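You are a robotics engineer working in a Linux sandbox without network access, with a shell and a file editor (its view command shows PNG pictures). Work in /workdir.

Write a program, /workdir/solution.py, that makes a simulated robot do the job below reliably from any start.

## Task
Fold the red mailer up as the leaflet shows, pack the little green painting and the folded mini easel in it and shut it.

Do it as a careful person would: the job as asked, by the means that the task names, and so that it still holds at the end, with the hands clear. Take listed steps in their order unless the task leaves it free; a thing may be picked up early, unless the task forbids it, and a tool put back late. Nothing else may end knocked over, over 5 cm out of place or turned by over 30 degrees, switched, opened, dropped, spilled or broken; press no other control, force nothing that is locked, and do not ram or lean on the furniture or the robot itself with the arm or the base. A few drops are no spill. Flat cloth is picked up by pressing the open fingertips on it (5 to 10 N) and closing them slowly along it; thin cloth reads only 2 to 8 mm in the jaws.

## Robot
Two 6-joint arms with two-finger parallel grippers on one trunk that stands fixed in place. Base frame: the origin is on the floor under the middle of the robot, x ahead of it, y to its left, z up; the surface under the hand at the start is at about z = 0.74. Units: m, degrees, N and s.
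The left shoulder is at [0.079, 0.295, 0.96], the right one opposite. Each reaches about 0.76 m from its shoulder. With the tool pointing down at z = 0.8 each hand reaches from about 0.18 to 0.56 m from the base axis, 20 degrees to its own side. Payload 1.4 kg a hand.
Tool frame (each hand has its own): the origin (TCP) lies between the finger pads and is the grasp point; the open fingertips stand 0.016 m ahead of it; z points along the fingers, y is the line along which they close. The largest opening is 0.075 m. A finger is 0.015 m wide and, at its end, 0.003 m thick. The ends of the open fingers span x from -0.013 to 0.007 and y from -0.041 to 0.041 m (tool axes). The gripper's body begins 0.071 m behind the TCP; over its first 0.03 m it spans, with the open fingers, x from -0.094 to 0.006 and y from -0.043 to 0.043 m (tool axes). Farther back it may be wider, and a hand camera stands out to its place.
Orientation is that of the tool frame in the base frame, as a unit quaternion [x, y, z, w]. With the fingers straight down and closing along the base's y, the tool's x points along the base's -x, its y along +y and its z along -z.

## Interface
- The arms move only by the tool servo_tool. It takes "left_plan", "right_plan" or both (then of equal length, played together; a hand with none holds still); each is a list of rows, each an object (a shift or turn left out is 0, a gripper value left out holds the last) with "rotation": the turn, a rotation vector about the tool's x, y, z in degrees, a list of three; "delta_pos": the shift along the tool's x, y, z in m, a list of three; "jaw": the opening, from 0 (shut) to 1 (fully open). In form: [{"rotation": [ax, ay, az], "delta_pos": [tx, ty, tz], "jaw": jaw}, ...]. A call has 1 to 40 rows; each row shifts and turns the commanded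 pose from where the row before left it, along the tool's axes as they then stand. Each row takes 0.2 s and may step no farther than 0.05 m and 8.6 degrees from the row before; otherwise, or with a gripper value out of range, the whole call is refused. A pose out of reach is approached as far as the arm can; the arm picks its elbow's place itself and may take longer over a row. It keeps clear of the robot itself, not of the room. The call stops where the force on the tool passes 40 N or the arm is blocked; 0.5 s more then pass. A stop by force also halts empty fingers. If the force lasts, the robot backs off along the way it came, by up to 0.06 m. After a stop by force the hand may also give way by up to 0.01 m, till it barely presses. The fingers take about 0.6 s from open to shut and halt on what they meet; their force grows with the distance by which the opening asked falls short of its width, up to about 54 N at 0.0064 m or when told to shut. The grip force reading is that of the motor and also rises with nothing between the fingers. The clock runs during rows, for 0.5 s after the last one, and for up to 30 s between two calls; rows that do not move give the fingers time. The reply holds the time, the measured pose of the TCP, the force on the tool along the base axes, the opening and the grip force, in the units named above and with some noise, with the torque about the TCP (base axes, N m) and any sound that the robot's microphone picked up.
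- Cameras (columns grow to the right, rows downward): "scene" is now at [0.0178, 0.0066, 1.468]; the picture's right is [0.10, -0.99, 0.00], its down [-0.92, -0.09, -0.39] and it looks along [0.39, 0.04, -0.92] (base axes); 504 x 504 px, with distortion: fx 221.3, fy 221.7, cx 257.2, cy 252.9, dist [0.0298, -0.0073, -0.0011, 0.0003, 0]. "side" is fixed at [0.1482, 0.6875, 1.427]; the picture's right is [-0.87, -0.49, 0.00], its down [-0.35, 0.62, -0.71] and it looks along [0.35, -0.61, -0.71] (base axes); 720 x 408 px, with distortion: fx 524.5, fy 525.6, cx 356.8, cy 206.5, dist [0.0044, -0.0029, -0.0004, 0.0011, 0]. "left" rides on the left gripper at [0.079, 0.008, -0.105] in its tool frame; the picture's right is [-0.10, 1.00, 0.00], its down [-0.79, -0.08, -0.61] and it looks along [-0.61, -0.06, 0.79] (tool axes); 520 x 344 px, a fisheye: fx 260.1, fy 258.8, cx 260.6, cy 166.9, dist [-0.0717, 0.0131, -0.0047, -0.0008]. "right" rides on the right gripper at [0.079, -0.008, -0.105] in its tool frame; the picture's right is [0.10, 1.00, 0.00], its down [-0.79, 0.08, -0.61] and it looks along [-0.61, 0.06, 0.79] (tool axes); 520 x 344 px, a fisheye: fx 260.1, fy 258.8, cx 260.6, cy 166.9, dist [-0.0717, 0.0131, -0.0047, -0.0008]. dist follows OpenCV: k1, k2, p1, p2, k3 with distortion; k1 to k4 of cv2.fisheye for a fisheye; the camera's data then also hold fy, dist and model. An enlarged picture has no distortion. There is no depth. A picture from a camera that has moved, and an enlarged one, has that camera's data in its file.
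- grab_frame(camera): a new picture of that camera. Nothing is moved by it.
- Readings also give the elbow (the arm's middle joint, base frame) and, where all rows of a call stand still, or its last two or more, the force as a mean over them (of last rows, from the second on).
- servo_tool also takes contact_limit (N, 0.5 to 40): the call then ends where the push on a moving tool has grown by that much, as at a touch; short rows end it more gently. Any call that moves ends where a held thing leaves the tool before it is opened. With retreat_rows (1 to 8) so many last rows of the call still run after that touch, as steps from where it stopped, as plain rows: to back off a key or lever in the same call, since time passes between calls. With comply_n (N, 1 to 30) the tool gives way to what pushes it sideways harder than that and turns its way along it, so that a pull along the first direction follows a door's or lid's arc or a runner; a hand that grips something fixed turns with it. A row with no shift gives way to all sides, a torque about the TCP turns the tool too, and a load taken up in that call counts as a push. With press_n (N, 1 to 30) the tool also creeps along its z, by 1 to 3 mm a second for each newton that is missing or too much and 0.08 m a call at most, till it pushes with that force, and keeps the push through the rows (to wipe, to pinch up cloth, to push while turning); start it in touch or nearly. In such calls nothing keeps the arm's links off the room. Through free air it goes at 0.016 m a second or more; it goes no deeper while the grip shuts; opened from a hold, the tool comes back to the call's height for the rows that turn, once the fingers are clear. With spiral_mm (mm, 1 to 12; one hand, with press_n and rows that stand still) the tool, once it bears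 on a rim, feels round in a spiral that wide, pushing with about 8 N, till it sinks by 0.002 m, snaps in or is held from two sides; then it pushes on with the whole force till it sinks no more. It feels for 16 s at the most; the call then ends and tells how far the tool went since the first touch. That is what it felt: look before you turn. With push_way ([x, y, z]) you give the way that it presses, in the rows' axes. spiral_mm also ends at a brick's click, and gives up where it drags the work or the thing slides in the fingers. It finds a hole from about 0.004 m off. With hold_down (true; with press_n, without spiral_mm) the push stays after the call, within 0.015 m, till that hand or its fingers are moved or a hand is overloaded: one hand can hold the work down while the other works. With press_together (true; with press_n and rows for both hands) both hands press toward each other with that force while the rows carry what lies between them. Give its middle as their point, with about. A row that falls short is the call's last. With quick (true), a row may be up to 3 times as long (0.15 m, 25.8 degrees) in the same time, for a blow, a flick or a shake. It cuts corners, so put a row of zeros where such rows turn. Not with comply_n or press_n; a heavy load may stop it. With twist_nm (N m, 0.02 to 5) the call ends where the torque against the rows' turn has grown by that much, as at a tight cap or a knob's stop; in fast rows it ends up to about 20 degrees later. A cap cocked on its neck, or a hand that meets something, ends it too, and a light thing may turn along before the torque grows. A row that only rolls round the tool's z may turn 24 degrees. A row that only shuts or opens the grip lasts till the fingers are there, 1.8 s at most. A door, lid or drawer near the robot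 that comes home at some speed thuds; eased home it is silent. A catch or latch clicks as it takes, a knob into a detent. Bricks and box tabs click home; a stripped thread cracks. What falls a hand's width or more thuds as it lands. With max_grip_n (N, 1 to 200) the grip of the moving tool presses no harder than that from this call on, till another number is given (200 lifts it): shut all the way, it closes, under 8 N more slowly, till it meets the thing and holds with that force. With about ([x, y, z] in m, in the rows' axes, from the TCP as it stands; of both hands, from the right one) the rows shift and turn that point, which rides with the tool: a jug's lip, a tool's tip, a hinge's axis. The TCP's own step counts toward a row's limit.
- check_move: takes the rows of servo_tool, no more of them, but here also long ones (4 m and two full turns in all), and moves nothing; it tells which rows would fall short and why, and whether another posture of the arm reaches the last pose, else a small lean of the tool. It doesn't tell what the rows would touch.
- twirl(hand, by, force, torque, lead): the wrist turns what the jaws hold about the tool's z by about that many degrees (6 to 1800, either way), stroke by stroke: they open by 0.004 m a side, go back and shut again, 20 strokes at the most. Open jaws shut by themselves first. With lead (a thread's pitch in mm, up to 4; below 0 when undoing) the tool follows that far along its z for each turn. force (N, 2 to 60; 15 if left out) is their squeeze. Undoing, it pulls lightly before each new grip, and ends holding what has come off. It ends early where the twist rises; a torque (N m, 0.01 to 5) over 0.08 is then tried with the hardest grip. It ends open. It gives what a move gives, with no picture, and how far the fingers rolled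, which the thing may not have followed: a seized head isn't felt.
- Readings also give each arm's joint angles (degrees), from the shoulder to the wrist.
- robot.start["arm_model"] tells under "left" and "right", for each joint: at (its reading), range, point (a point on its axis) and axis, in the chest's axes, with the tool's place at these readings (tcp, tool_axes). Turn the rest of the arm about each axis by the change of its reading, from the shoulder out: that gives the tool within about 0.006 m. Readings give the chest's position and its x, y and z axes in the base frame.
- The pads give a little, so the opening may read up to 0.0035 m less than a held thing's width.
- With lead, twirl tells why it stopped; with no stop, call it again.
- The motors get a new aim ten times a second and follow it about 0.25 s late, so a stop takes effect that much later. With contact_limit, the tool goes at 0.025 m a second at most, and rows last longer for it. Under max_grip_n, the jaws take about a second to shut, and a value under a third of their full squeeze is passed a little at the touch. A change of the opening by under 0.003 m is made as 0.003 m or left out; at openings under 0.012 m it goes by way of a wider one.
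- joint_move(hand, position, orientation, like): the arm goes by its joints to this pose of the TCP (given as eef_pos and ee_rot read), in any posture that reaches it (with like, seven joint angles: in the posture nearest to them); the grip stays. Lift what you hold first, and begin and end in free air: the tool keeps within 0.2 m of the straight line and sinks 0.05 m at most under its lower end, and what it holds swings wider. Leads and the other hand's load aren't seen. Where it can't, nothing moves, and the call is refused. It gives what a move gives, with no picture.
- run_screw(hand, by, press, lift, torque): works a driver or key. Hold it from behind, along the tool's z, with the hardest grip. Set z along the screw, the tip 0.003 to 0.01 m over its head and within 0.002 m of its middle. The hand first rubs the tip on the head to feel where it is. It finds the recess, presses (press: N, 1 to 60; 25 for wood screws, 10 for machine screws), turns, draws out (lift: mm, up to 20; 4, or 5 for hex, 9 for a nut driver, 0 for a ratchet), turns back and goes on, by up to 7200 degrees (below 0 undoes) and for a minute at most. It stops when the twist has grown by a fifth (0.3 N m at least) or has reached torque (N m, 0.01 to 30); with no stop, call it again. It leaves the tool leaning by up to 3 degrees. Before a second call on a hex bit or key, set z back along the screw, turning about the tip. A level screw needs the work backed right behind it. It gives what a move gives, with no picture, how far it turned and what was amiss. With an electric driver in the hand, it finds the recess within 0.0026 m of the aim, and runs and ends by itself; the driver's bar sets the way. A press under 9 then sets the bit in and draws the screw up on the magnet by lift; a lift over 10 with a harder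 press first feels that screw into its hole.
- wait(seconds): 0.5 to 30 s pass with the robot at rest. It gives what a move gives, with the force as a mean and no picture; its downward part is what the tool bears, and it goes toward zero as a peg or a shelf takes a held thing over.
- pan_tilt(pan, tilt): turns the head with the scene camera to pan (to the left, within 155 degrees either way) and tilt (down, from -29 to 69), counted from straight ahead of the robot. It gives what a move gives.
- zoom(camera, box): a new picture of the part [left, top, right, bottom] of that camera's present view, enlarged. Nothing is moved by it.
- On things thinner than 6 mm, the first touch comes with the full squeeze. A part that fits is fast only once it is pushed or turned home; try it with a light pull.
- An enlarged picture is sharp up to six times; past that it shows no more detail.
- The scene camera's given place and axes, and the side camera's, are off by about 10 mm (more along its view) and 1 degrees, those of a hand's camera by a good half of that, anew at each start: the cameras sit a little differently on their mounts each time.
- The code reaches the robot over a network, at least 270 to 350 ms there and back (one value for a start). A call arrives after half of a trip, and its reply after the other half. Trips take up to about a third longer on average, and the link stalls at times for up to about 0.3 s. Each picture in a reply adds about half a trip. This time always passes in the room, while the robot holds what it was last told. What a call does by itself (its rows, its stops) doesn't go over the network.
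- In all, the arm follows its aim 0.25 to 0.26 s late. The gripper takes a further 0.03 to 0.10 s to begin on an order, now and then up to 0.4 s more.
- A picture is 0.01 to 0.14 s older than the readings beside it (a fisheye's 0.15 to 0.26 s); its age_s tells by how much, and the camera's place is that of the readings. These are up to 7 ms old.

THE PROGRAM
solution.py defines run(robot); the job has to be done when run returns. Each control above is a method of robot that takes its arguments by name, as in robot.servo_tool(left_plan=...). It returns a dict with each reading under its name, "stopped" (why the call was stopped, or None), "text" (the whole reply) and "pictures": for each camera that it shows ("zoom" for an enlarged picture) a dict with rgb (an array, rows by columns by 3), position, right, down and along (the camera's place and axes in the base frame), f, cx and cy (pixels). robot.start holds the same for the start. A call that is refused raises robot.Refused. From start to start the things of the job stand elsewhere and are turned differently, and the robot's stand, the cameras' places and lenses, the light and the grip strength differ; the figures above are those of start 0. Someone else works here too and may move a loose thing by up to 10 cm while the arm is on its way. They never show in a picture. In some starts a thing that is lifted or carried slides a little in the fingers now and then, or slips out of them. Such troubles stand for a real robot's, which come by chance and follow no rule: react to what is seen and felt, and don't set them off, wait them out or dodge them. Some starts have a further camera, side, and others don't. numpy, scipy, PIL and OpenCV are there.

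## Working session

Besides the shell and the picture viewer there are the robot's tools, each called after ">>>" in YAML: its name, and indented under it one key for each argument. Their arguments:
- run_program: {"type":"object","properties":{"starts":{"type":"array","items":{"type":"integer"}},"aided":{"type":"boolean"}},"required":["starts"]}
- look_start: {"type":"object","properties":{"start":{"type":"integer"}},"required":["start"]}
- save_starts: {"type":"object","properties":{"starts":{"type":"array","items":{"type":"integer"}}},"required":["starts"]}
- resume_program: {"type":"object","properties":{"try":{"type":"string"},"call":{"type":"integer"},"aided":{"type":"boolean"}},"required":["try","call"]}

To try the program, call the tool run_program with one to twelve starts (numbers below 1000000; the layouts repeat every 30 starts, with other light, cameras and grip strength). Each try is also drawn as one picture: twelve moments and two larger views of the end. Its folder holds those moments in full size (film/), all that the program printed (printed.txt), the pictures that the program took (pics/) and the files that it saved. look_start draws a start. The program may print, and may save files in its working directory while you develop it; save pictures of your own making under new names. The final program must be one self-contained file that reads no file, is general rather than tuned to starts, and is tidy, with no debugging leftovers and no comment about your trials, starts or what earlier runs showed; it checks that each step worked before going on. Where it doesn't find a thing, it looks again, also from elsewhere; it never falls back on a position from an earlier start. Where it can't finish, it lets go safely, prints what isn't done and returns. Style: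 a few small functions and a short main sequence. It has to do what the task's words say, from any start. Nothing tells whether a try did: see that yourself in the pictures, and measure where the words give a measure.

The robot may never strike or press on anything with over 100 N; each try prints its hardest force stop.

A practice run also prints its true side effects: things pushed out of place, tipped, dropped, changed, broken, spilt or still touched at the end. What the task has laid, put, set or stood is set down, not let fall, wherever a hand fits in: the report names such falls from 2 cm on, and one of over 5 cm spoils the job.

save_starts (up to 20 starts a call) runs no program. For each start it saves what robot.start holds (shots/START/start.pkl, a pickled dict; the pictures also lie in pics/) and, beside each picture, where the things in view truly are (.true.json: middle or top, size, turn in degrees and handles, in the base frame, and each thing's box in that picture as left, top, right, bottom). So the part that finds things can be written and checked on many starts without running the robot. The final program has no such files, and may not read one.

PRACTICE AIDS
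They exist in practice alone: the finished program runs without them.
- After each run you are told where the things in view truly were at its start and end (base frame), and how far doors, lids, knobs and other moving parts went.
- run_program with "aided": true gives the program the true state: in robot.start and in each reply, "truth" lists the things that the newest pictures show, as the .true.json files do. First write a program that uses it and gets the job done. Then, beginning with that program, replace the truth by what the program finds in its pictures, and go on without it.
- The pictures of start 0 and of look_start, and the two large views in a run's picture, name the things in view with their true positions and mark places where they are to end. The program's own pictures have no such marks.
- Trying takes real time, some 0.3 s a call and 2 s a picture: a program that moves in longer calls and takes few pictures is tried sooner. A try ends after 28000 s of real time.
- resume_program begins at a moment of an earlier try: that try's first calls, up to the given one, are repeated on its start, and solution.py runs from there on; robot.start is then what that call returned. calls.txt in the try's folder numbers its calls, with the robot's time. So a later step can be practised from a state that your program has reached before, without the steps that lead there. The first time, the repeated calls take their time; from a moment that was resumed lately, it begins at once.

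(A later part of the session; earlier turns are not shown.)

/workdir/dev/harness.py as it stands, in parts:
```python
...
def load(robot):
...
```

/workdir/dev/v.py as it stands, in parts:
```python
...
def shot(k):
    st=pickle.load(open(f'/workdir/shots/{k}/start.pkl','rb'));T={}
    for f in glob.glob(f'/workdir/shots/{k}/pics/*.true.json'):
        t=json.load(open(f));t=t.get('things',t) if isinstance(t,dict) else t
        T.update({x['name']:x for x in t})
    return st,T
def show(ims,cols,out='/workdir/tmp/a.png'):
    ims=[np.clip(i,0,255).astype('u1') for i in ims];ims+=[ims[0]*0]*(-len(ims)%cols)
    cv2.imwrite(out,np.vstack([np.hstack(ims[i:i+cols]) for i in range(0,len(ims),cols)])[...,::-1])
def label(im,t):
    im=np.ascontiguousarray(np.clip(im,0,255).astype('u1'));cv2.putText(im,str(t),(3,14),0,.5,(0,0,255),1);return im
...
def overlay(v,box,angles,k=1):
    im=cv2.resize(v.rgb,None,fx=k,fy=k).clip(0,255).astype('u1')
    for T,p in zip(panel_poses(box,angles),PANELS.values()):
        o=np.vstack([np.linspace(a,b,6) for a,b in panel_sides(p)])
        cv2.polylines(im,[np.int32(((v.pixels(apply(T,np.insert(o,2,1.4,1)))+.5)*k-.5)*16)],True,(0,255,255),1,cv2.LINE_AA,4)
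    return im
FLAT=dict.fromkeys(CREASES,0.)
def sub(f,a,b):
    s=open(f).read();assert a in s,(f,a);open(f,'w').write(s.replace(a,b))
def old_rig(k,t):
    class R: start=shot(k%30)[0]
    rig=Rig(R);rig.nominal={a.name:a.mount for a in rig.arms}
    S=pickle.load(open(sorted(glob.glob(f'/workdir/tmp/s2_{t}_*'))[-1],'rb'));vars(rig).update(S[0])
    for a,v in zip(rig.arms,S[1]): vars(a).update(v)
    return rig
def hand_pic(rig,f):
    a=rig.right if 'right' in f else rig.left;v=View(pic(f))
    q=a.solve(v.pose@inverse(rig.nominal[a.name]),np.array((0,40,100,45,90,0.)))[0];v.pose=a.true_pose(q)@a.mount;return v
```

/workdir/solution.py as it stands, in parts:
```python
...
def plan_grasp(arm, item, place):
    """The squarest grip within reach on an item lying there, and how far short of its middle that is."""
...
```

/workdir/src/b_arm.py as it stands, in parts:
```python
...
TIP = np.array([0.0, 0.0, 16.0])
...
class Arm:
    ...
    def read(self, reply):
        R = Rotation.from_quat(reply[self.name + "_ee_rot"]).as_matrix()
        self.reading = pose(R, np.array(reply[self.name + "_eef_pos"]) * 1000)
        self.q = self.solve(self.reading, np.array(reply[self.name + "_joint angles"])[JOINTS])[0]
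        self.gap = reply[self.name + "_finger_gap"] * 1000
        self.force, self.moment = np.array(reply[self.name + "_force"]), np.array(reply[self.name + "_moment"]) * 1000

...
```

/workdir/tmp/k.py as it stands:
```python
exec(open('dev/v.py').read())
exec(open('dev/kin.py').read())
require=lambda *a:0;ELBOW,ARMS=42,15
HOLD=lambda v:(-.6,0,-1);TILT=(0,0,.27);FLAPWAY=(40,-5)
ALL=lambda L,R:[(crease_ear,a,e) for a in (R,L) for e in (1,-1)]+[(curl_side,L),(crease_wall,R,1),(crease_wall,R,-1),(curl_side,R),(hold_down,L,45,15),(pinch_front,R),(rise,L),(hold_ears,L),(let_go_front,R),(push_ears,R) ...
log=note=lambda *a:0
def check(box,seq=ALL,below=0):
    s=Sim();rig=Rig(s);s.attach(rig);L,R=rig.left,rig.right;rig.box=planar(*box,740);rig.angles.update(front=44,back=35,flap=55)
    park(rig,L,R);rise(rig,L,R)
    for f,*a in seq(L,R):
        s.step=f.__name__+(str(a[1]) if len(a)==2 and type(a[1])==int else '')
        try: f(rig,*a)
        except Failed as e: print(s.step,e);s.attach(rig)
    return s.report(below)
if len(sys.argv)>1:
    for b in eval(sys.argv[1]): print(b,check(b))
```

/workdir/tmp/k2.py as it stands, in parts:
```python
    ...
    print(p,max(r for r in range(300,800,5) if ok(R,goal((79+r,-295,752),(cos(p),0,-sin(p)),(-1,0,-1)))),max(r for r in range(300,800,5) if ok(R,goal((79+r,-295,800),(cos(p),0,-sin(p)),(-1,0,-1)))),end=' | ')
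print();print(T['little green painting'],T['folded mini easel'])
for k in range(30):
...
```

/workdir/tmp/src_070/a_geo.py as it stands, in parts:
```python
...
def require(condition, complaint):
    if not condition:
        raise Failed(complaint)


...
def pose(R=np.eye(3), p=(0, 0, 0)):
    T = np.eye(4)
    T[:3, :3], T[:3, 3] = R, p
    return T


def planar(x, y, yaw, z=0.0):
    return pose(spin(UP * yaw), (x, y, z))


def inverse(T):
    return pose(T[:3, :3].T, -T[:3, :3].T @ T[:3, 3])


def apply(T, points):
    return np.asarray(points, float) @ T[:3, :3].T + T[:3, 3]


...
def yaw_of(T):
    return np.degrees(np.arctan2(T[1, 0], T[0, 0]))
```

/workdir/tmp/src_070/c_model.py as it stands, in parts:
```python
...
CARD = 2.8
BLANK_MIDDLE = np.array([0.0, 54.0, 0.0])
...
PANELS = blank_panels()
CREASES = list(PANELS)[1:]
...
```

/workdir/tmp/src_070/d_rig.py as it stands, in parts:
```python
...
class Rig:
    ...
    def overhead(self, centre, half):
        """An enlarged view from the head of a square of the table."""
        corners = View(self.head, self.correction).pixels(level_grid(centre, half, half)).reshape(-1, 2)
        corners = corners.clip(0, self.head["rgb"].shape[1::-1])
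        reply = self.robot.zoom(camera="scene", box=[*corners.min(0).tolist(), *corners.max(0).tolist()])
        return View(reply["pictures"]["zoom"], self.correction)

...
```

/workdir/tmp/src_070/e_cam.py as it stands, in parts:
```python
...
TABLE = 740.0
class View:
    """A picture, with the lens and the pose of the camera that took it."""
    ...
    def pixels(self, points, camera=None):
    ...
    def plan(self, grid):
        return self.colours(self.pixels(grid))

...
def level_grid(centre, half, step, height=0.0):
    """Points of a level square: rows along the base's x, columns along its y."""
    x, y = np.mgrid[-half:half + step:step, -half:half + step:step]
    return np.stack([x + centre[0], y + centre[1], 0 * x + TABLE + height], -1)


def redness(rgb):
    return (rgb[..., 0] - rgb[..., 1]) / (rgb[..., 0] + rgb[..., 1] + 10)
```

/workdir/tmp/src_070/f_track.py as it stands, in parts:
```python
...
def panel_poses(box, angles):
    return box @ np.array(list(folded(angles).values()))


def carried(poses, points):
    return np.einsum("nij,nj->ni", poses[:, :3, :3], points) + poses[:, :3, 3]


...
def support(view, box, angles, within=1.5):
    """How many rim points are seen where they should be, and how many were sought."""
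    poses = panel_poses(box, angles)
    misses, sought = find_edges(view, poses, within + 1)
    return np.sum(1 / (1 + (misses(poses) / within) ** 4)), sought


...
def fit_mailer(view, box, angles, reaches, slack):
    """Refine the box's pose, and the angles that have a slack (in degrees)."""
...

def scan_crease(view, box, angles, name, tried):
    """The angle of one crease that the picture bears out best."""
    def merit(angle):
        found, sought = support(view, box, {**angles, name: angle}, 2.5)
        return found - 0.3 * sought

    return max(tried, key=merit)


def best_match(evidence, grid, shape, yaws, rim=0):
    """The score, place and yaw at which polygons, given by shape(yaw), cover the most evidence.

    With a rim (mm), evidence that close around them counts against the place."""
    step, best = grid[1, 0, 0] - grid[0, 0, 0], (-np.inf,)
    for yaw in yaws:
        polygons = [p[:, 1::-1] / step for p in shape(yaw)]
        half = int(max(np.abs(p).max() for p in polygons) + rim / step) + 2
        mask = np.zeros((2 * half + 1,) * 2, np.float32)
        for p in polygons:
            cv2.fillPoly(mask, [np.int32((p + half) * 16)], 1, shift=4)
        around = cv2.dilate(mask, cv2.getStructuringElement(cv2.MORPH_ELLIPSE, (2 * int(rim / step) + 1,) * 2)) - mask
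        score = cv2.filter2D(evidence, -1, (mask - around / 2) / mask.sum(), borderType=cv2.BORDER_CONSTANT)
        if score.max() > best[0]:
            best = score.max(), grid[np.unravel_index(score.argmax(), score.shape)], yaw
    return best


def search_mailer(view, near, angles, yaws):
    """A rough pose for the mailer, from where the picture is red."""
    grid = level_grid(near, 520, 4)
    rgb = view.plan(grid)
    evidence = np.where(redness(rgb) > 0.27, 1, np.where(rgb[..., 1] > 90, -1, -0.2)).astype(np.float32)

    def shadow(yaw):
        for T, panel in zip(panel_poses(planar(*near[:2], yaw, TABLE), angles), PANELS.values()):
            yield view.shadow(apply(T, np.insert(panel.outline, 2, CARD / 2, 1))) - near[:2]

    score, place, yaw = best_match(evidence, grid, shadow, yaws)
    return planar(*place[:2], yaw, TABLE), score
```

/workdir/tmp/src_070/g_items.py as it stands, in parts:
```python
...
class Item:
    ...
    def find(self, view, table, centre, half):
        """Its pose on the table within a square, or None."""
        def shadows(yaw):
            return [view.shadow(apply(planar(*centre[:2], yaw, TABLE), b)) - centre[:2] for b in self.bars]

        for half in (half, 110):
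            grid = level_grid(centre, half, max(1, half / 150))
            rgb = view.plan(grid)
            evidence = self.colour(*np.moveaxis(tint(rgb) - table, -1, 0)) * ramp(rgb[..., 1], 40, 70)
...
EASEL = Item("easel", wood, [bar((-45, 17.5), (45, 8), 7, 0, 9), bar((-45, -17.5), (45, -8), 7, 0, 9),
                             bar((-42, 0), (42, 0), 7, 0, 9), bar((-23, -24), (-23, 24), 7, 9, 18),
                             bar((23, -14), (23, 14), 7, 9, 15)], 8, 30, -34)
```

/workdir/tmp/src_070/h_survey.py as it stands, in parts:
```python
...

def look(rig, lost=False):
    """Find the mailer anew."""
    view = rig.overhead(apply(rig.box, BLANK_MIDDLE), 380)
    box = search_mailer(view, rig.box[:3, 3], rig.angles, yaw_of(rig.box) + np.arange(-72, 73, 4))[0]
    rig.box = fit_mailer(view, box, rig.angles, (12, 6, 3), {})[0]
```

View /workdir/tmp/a.png

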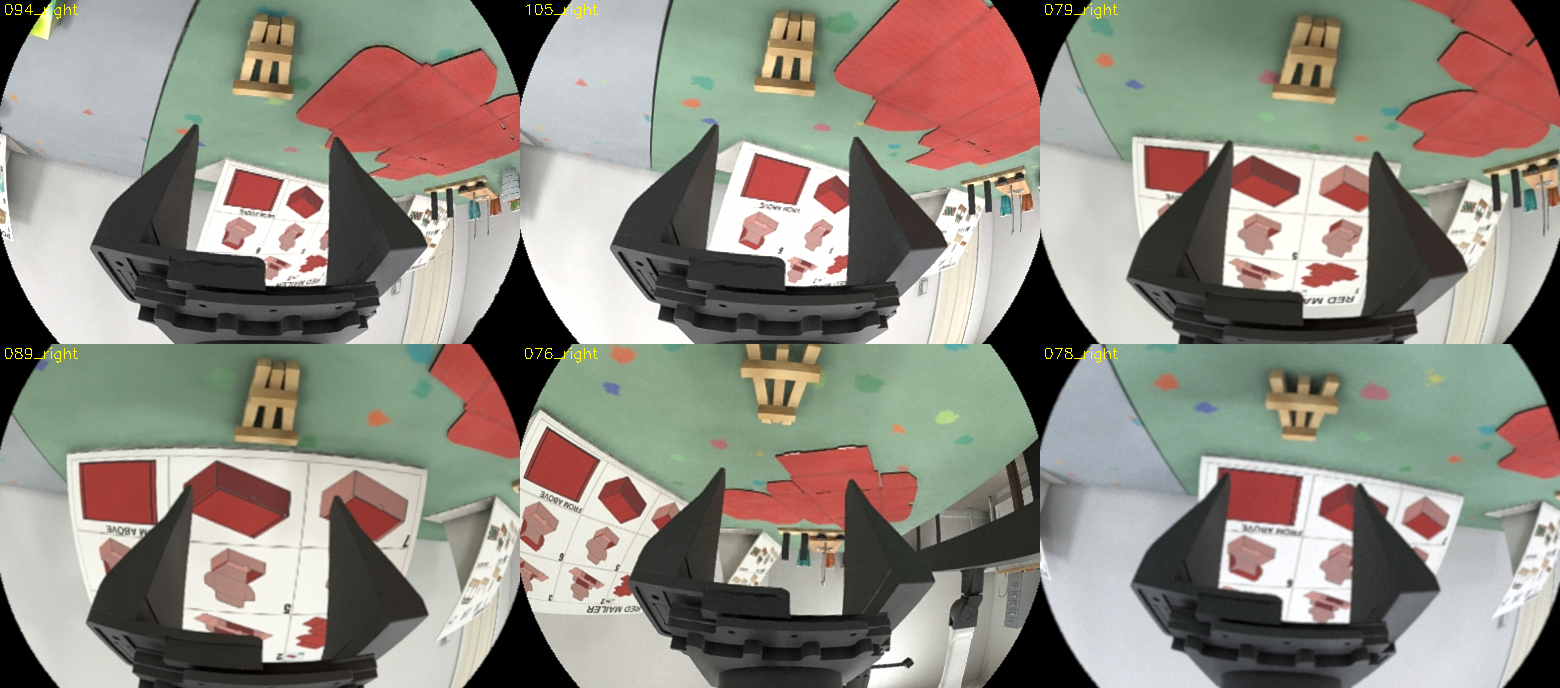

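```bash
cd /workdir; cat runs/070_start17/saved.txt | head -2; cat runs/070_start1/saved.txt | head -2; cat > tmp/p.py <<'E'
exec(open('dev/v.py').read())
ims=[]
for k,fs in ((17,('094','105')),(1,('079','089')),(5,('076',)),(4,('078',))):
    t=open(f'runs/070_start{k}/saved.txt').readline().split()[2];rig=old_rig(k,t)
    for f in fs:
        v=hand_pic(rig,f'runs/070_start{k}/pics/{f}_right.png');tip=apply(v.pose@inverse(rig.right.mount),TIP)
        p=EASEL.find(v,rig.tints['right'],tip,130);T=shot(k)[1]['folded mini easel']
        g,short=plan_grasp(rig.right,EASEL,p)
        print(k,f,tip,p[:2,3],round(yaw_of(p)),EASEL.score,T['centre'],T['yaw'],g.at,short,g.R[:,2])
        im=v.rgb.astype('u1').copy()
        for b in EASEL.bars: cv2.polylines(im,[cv2.convexHull(np.int32(v.pixels(apply(p,b))))],True,(0,0,255))
        cv2.circle(im,np.int32(v.pixels(g.at)),3,(255,0,0),-1)
        ims.append(cv2.resize(im[:130,190:350],None,fx=3,fy=3))
show(ims,3)
E
python3 tmp/p.py
```

```text
SAVED cal 95.7
SAVED aside 191.7
SAVED cal 95.6
SAVED aside 173.0
17 094 [ 407.2 -237.6  812.3] [ 424.2 -231.6] -156 0.8779294 [0.437, -0.234, 0.749] 113.0 [ 421.3 -233.   743.6] 8.0 [ 0.5  0.2 -0.8]
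17 105 [ 474.  -207.2  813.6] [ 488.  -202.2] -156 0.8776538 [0.437, -0.234, 0.749] 113.0 [ 485.1 -203.5  743.6] 8.0 [ 0.5  0.2 -0.8]
1 079 [ 494.  -103.8  814.3] [507.  -95.8] -156 0.89912844 [0.509, -0.091, 0.749] 114.0 [504.  -97.1 743.6] 8.0 [ 0.5  0.2 -0.8]
1 089 [611.9 -53.2 815.7] [625.9 -46.2] -164 0.91284895 [0.509, -0.091, 0.749] 114.0 [622.8 -47.1 743.6] 8.0 [ 0.6  0.2 -0.8]
5 076 [451.1 -93.1 814.1] [ 459.1 -102.1] 76 0.80930555 [0.467, -0.094, 0.749] -11.0 [462.2 -89.7 743.6] -8.0 [ 0.1  0.6 -0.8]
4 078 [657.3 -41.2 812.3] [680.3 -34.2] 12 0.876499 [0.686, -0.047, 0.749] -78.0 [671.  -36.2 744. ] 14 [ 0.7  0.1 -0.7]
```

View /workdir/tmp/a.png

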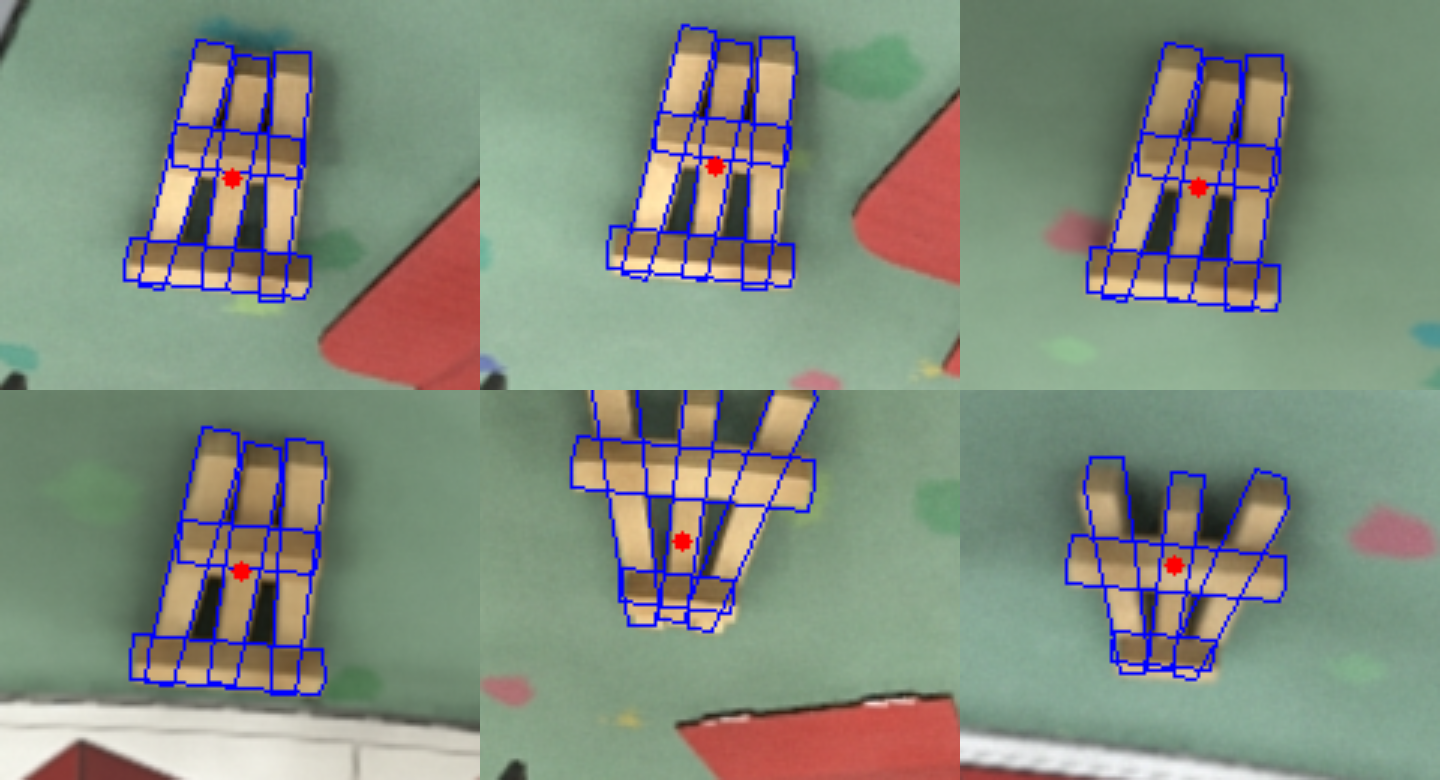

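```bash
cd /workdir; cat > tmp/p.py <<'E'
exec(open('dev/v.py').read())
s=open('src/h_survey.py').read()
s=s[:s.index('def look(')]+'''def look(rig, expected=()):
    """Find the mailer anew, and measure the creases that a step should have brought to these angles."""
    expected = dict(expected)
    angles, near = {**rig.angles, **expected}, rig.box[:3, 3]
    view = rig.overhead(apply(rig.box, (0, 110, 0)), 265)
    fits = [measure_mailer(view, rig.box, angles, expected)]
    if fits[0][0] < 0.5:
        view = rig.overhead(apply(rig.box, BLANK_MIDDLE), 400)
        box = search_mailer(view, near, angles, yaw_of(rig.box) + np.arange(-72, 73, 4))[0]
        fits.append(measure_mailer(rig.overhead(apply(box, (0, 110, 0)), 265), box, angles, expected))
    share, box, angles = max(fits, key=lambda fit: fit[0])
    require(share > 0.2, "the mailer cannot be made out")
    rig.box, rig.angles = box, angles
'''
open('src/h_survey.py','w').write(s)
sub('src/f_track.py','''def best_match(''','''def measure_mailer(view, box, angles, loose):
    """The share of the rim that is borne out, the pose and the angles, with the loose creases anywhere."""
    box = fit_mailer(view, box, angles, (14, 7), {})[0]
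    for name in loose:
        tried = angles[name] + np.arange(-120, 61, 4)
        angles = {**angles, name: scan_crease(view, box, angles, name, tried[(tried > -4) & (tried < 125)])}
    slack = {name: 8 for name in CREASES if name in loose or angles[name] > 5}
    box, angles = fit_mailer(view, box, angles, (6, 3, 2), slack)
    found, sought = support(view, box, angles)
    return found / max(sought, 1), box, angles


def best_match(''')
sub('src/f_track.py',"return found - 0.3 * sought","return found - 0.3 * sought - abs(angle - angles[name]) / 30")
E
python3 tmp/p.py; cat > tmp/l.py <<'E'
exec(open('dev/v.py').read())
def short(n): return ''.join(w[0] for w in n.split()) if ' ' in n else n
ims=[]
EXP=[{'right front ear':91},{'left front ear':91},{'right back ear':91},{'left back ear':91},{'left inner':12},{'back':35},{'front':44},{'right inner':12},{'front':88},{},{'back':91},{'back':91,'front':88}]
for k in sys.argv[1:]:
  A=dict(FLAT)
  for i,f in enumerate(sorted(glob.glob(f'runs/070_start{k}/look_*.pkl'))[:12]):
    tag,vv,before,(B,T,tilt),*_=pickle.load(open(f,'rb'));v=View.__new__(View);vars(v).update(vv);v.rgb=v.rgb.astype('f4')
    t=time.time();sh,box,A=measure_mailer(v,before[0],{**A,**EXP[i]},EXP[i]);D=inverse(B)@box
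    print(k,tag,'%.2f %.1fs'%(sh,time.time()-t),D[:2,3],'%.1f'%yaw_of(D),' '.join('%s=%.0f/%.0f'%(short(n),A[n],T[n]) for n in CREASES if n in EXP[i] or abs(A[n]-T[n])>4))
    if i in(3,7,9,11): ims.append(cv2.resize(overlay(v,box,A),(500,500)))
show(ims[:8],4)
E
python3 tmp/l.py 5 17 1
```

```text
5 crease_ear 0.90 0.2s [ 0.5 -1. ] 0.0 rfe=90/90
5 crease_ear 0.90 0.2s [ 1.  -0.6] 0.0 lfe=90/91
5 crease_ear 0.91 0.2s [ 0.7 -1.3] -0.1 rbe=90/91
5 crease_ear 0.93 0.2s [ 0.4 -1.3] -0.1 lbe=89/91
5 curl_side 0.93 0.1s [ 0.2 -1.2] -0.1 li=13/10
5 crease_wall 0.87 0.2s [ 0.6 -0.4] 0.1 back=35/0 li=15/10
5 crease_wall 0.88 0.2s [ 0.4 -1.5] 0.3 front=41/0 back=34/0 li=15/10
5 curl_side 0.88 0.1s [ 0.1 -1.3] 0.2 front=41/0 back=33/0 ri=14/11
5 pinch_front 0.56 0.2s [ 0.3 -1.1] 0.4 front=64/88
5 rise 0.70 0.1s [ 0.1 -0.9] 0.4 front=64/89 rfe=66/75
5 hold_ears 0.48 0.2s [ 0.3 -1.3] 0.6 front=64/89 back=118/92 rfe=60/75 lbe=87/81
5 let_go_front 0.73 0.3s [ 0.3 -1.2] 0.6 front=64/89 back=90/92 rfe=55/75 lbe=92/82
17 crease_ear 0.90 0.2s [ 0.3 -0.4] -0.0 rfe=90/91
17 crease_ear 0.91 0.2s [ 1.1 -0.1] -0.1 lfe=90/91
17 crease_ear 0.92 0.2s [ 0.8 -0.4] -0.2 rbe=90/0
17 crease_ear 0.93 0.2s [ 1.  -0.2] -0.2 rbe=90/0 lbe=90/0
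17 curl_side 0.93 0.1s [ 0.9 -0.3] -0.2 rbe=90/0 lbe=90/0 li=14/10
17 crease_wall 0.87 0.2s [0.1 0.3] -0.6 back=35/0 lbe=90/0
17 crease_wall 0.86 0.2s [0.7 0.1] -0.7 front=39/0 back=34/0 lbe=89/0 li=15/10
17 curl_side 0.87 0.1s [0.8 0.1] -0.7 front=39/0 back=34/0 ri=13/12 lbe=89/0 li=15/10
17 pinch_front 0.55 0.2s [0.9 0.4] -0.6 front=64/88
17 rise 0.68 0.1s [ 0.3 -0.5] -0.7 front=64/88
17 hold_ears 0.48 0.2s [-0.   0.1] -0.3 front=64/88 back=105/92 lfe=95/90
17 let_go_front 0.70 0.3s [0.5 0.2] -0.2 front=64/88 back=89/92 rbe=86/91
1 crease_ear 0.93 0.2s [ 0.  -0.6] -1.0 rfe=90/91
1 crease_ear 0.93 0.2s [-0.  -0.6] -0.1 lfe=92/92
1 crease_ear 0.93 0.2s [-0.3 -0.2] -0.9 rbe=90/0
1 crease_ear 0.94 0.2s [-0.3 -0.2] -0.9 rbe=90/0 lbe=90/0
1 curl_side 0.94 0.1s [-0.5 -0.2] -0.8 rbe=90/0 lbe=90/0 li=15/12
1 crease_wall 0.90 0.2s [-0. -0.] -0.4 back=36/0 lbe=90/0
1 crease_wall 0.90 0.2s [-0.1  0.1] -0.4 front=1/0 back=34/0 lbe=90/0
1 curl_side 0.89 0.1s [ 0.2 -0.8] -0.4 back=34/0 ri=14/10 lbe=90/0
```

View /workdir/tmp/a.png

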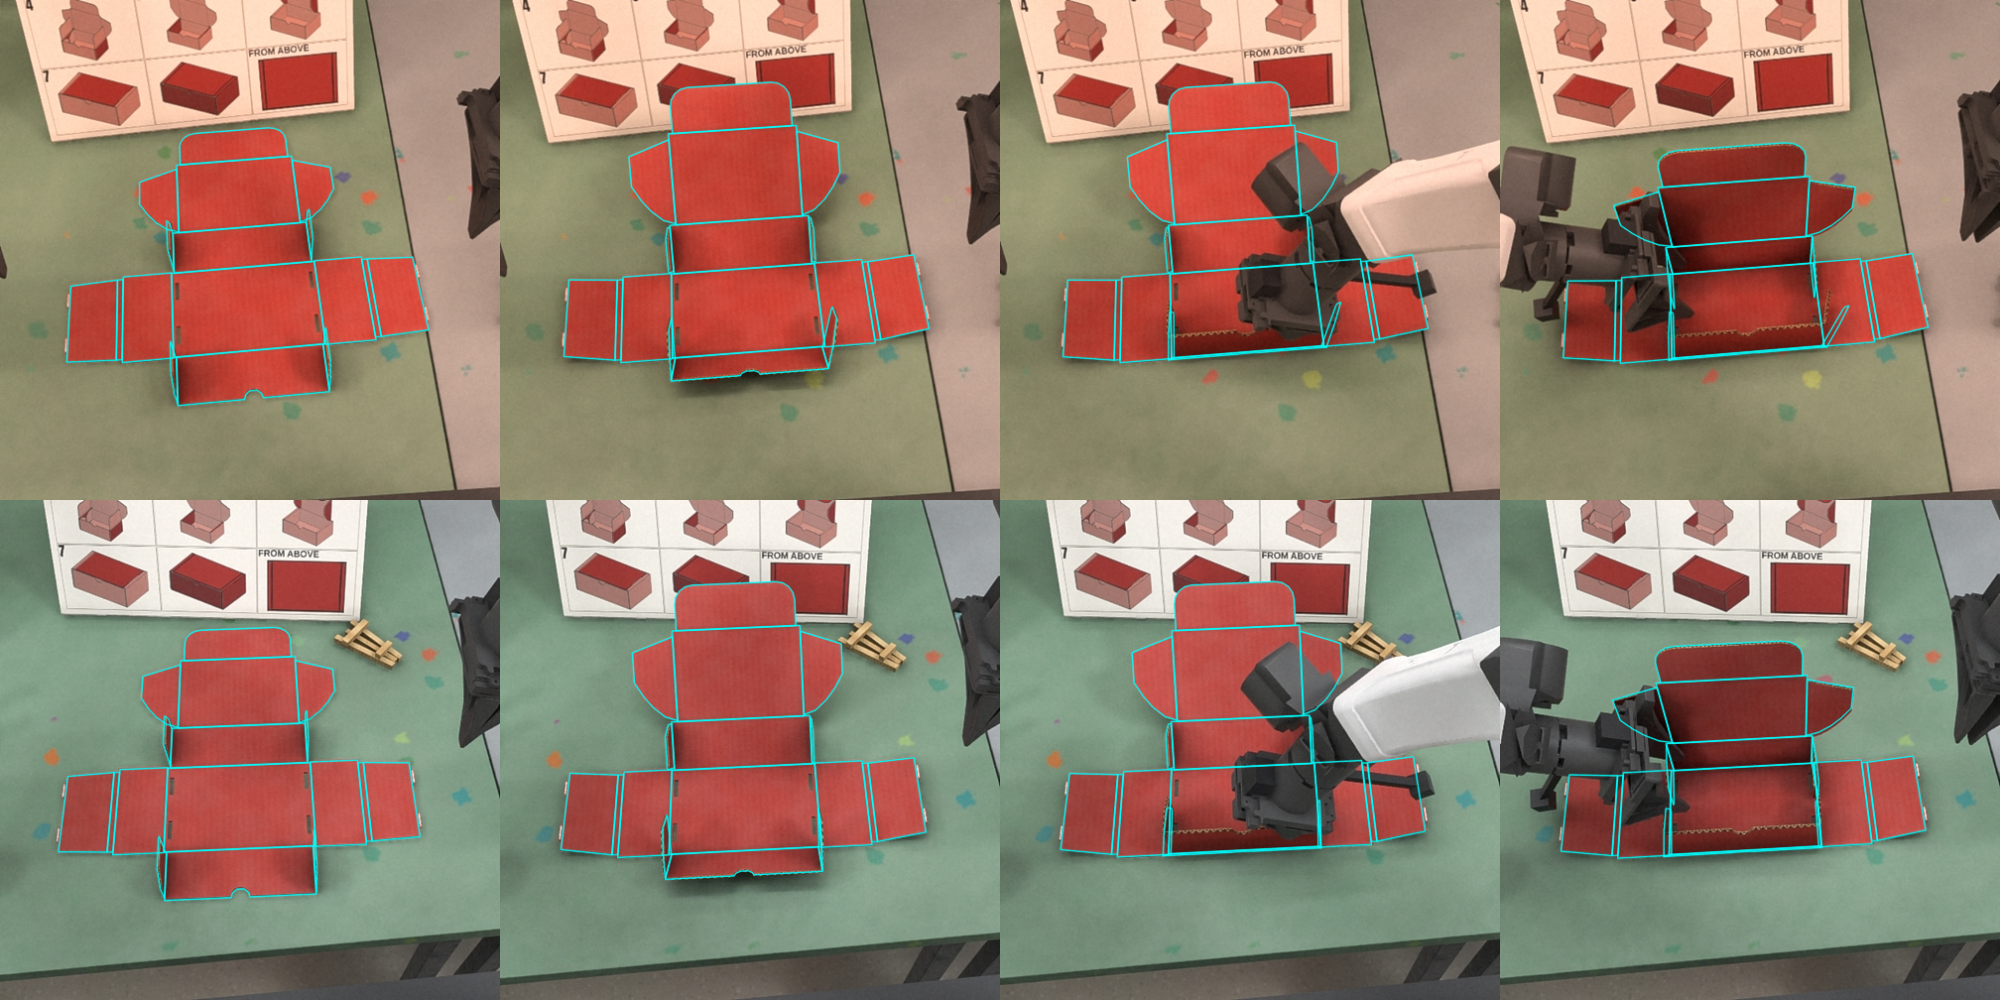

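```bash
cd /workdir; cat > tmp/p.py <<'E'
exec(open('dev/v.py').read())
s=open('src/f_track.py').read()
a=s.index('def scan_crease');b=s.index('def measure_mailer')
s=s[:a]+'''def mailer_evidence(rgb):
    """1 where it is red, -1 where it is not, and nearly 0 where a dark hand may hide it."""
    return np.where(redness(rgb) > 0.27, 1, np.where(rgb[..., 1] > 90, -1, -0.1)).astype(np.float32)


def scan_crease(view, box, angles, name):
    """The angle of one crease at which the mailer's outline fits best; in doubt, the given one."""
    evidence = mailer_evidence(view.rgb)

    def merit(angle):
        mask = np.zeros(evidence.shape, np.uint8)
        for corners in panel_corners(box, {**angles, name: angle}):
            cv2.fillPoly(mask, [np.int32(view.pixels(corners) * 16)], 1, shift=4)
        return evidence[mask > 0].sum() - 3 * abs(angle - angles[name])

    tried = angles[name] + np.arange(-120, 61, 4)
    return max(tried[(tried > -4) & (tried < 125)], key=merit)


'''+s[b:]
open('src/f_track.py','w').write(s)
sub('src/f_track.py','''        tried = angles[name] + np.arange(-120, 61, 4)
        angles = {**angles, name: scan_crease(view, box, angles, name, tried[(tried > -4) & (tried < 125)])}
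''','''        angles = {**angles, name: scan_crease(view, box, angles, name)}
''')
sub('src/f_track.py','''def carried(''','''def panel_corners(box, angles):
    return [apply(T, np.insert(panel.outline, 2, CARD / 2, 1))
            for T, panel in zip(panel_poses(box, angles), PANELS.values())]


def carried(''')
sub('src/f_track.py','''    rgb = view.plan(grid)
    evidence = np.where(redness(rgb) > 0.27, 1, np.where(rgb[..., 1] > 90, -1, -0.2)).astype(np.float32)

    def shadow(yaw):
        for T, panel in zip(panel_poses(planar(*near[:2], yaw, TABLE), angles), PANELS.values()):
            yield view.shadow(apply(T, np.insert(panel.outline, 2, CARD / 2, 1))) - near[:2]

    score, place, yaw = best_match(evidence, grid, shadow, yaws)
''','''
    def shadows(yaw):
        return [view.shadow(corners) - near[:2] for corners in panel_corners(planar(*near[:2], yaw, TABLE), angles)]

    score, place, yaw = best_match(mailer_evidence(view.plan(grid)), grid, shadows, yaws)
''')
E
python3 tmp/p.py; python3 tmp/l.py 5 4 1 10 | sed 's/ [lr]be=[0-9]*\/0//g'
```

```text
5 crease_ear 0.90 0.1s [ 0.5 -1. ] 0.0 rfe=90/90
5 crease_ear 0.90 0.1s [ 1.  -0.6] 0.0 lfe=90/91
5 crease_ear 0.91 0.1s [ 0.7 -1.3] -0.1 rbe=90/91
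5 crease_ear 0.93 0.1s [ 0.4 -1.3] -0.1 lbe=89/91
5 curl_side 0.93 0.1s [ 0.2 -1.2] -0.1 li=13/10
5 crease_wall 0.87 0.1s [ 0.6 -0.4] 0.1 back=35/0 li=15/10
5 crease_wall 0.88 0.1s [ 0.4 -1.5] 0.3 front=41/0 back=34/0
5 curl_side 0.88 0.1s [ 0.1 -1.3] 0.2 front=41/0 back=33/0 ri=14/11
5 pinch_front 0.49 0.1s [0.3 0.1] 0.4 front=87/88
5 rise 0.64 0.1s [0.1 0.1] 0.4 lfe=97/90
5 hold_ears 0.45 0.1s [ 0.2 -0.2] 0.2 back=90/92 lfe=96/90 lbe=91/81
5 let_go_front 0.71 0.2s [0.1 0. ] 0.3 front=87/89 back=90/92 lfe=95/90 lbe=92/82
4 crease_ear 0.96 0.1s [-0.3 -0.6] 0.0 rfe=91/91
4 crease_ear 0.95 0.1s [ 0.4 -0.9] 0.1 lfe=91/91
4 crease_ear 0.96 0.1s [ 0.2 -0.8] 0.0 rbe=90/91
4 crease_ear 0.95 0.1s [ 0.  -0.7] 0.3 lbe=90/91
4 curl_side 0.95 0.1s [-0.2 -0.6] 0.3 li=13/10
4 crease_wall 0.95 0.1s [-0.4 -0.1] -0.4 back=34/0
4 crease_wall 0.91 0.1s [-0.1 -0.3] -0.5 front=41/0 back=33/0 rfe=90/72
4 curl_side 0.91 0.1s [ 0.1 -0.3] -0.5 front=41/0 back=33/0 rfe=89/72 ri=14/10
4 pinch_front 0.57 0.1s [-0.1  1. ] -0.4 front=87/88 rfe=89/72
4 rise 0.71 0.1s [-0.3  0.9] -0.2 rfe=89/72
4 hold_ears 0.47 0.1s [-0.3  0.6] -0.1 back=90/92 rfe=89/72 lfe=95/90 lbe=96/84
4 let_go_front 0.73 0.2s [0.5 0.6] -0.1 front=87/88 back=90/92 lfe=95/89 lbe=96/83
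1 crease_ear 0.93 0.1s [ 0.  -0.6] -1.0 rfe=90/91
1 crease_ear 0.93 0.1s [-0.  -0.6] -0.1 lfe=92/92
1 crease_ear 0.93 0.1s [-0.3 -0.2] -0.9
1 crease_ear 0.94 0.1s [-0.3 -0.2] -0.9
1 curl_side 0.94 0.1s [-0.4 -0.2] -0.8 li=15/12
1 crease_wall 0.90 0.1s [-0. -0.] -0.4 back=36/0
1 crease_wall 0.90 0.1s [-0.1  0.1] -0.4 front=1/0 back=34/0
1 curl_side 0.89 0.1s [ 0.2 -0.9] -0.4 back=34/0 ri=14/10
10 crease_ear 0.94 0.1s [ 0.3 -0. ] -0.0 rfe=91/91
10 crease_ear 0.94 0.1s [ 0.5 -0.2] -0.1 lfe=91/91
10 crease_ear 0.94 0.1s [ 0.5 -0.7] 0.2 rbe=90/91
10 crease_ear 0.93 0.1s [-0.2  0. ] 0.4 lbe=90/91
10 curl_side 0.94 0.1s [0.6 0.1] 0.4 li=13/10
10 crease_wall 0.95 0.1s [0.7 0.2] 0.0 back=35/0
10 crease_wall 0.92 0.1s [ 0.5 -0.4] 0.3 front=44/0 back=35/0 rfe=89/74
10 curl_side 0.92 0.1s [ 0.  -0.2] 0.2 front=44/0 back=34/0 ri=13/11
```

```bash
cd /workdir; cat > tmp/p.py <<'E'
exec(open('dev/v.py').read())
ims=[]
for k in range(30):
    st,T=shot(k);v=View(st['pictures']['scene']);g=level_grid((480,-250),420,3.2)[30:-40]
    im=label(v.plan(g)[::-1,::-1],k)
    px=lambda x,y:(int((g[0,-1,1]-y)/3.2),int((g[-1,0,0]-x)/3.2))
    for p in ((400,-400),(400,-490),(400,0)): cv2.circle(im,px(*p),12,(255,0,255),1)
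    ims.append(im)
show(ims,6)
E
python3 tmp/p.py; python3 tmp/k.py "[(365,-20,-98),(365,40,-84),(450,-20,-84),(450,40,-98),(450,-20,-98),(450,40,-84)]" | cut -c1-600
```

```text
(365, -20, -98) seat_side.rstand=-6(94,-21,-1)
(365, 40, -84) seat_side.lstand=-3(-94,-23,-1)
crease_wall1 the right hand cannot reach [578. -70. 852.]
crease_wing the right hand cannot reach [ 570. -156.  867.]
(450, -20, -84) raise_side.rJ5=-1(230,-8,92) crease_flap.relbow=-11(72,67,249) tuck.lelbow=-1(15,55,146)
raise_side the left hand cannot reach [474. 271. 831.]
hold_lid the left hand cannot reach [527. 179. 892.]
let_go_lid the left hand cannot reach [453. 280. 953.]
crease_wing the left hand cannot reach [574. 171. 867.]
tuck the left hand cannot reach [535. 140. 960.]
(450, 40, -98) crease_ear1.relbow=-13(96,78,28)
crease_wing the left hand cannot reach [574. 111. 867.]
tuck the left hand cannot reach [516. -49. 960.]
(450, -20, -98) crease_ear1.lelbow=-5(-98,75,27) tuck.lelbow=-12(-112,68,217)
crease_ear1 the right hand cannot reach [541. -75. 782.]
crease_wall1 the right hand cannot reach [578. -10. 852.]
crease_wing the right hand cannot reach [569. -88. 863.]
(450, 40, -84) crease_ear1.relbow=-40(217,-23,165) crease_ear-1.rJ2=-4(101,53,40) crease_ear-1.relbow=-40(101,53,40) crease_ear-1.rrow=-9(101,53,40) crease_ear1.rJ2=-4(217,-23,165) curl_side.rJ2=-4(213,-26,165) curl_side.relbow=-40(213,-26,165) crease_wing.rJ5=-1(146,103,127) crease_wing.relbow=-26(146,103,127) let_go_wing.relbow=-7(136,99,126) crease_flap.relbow=-22(72,67,249)
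```

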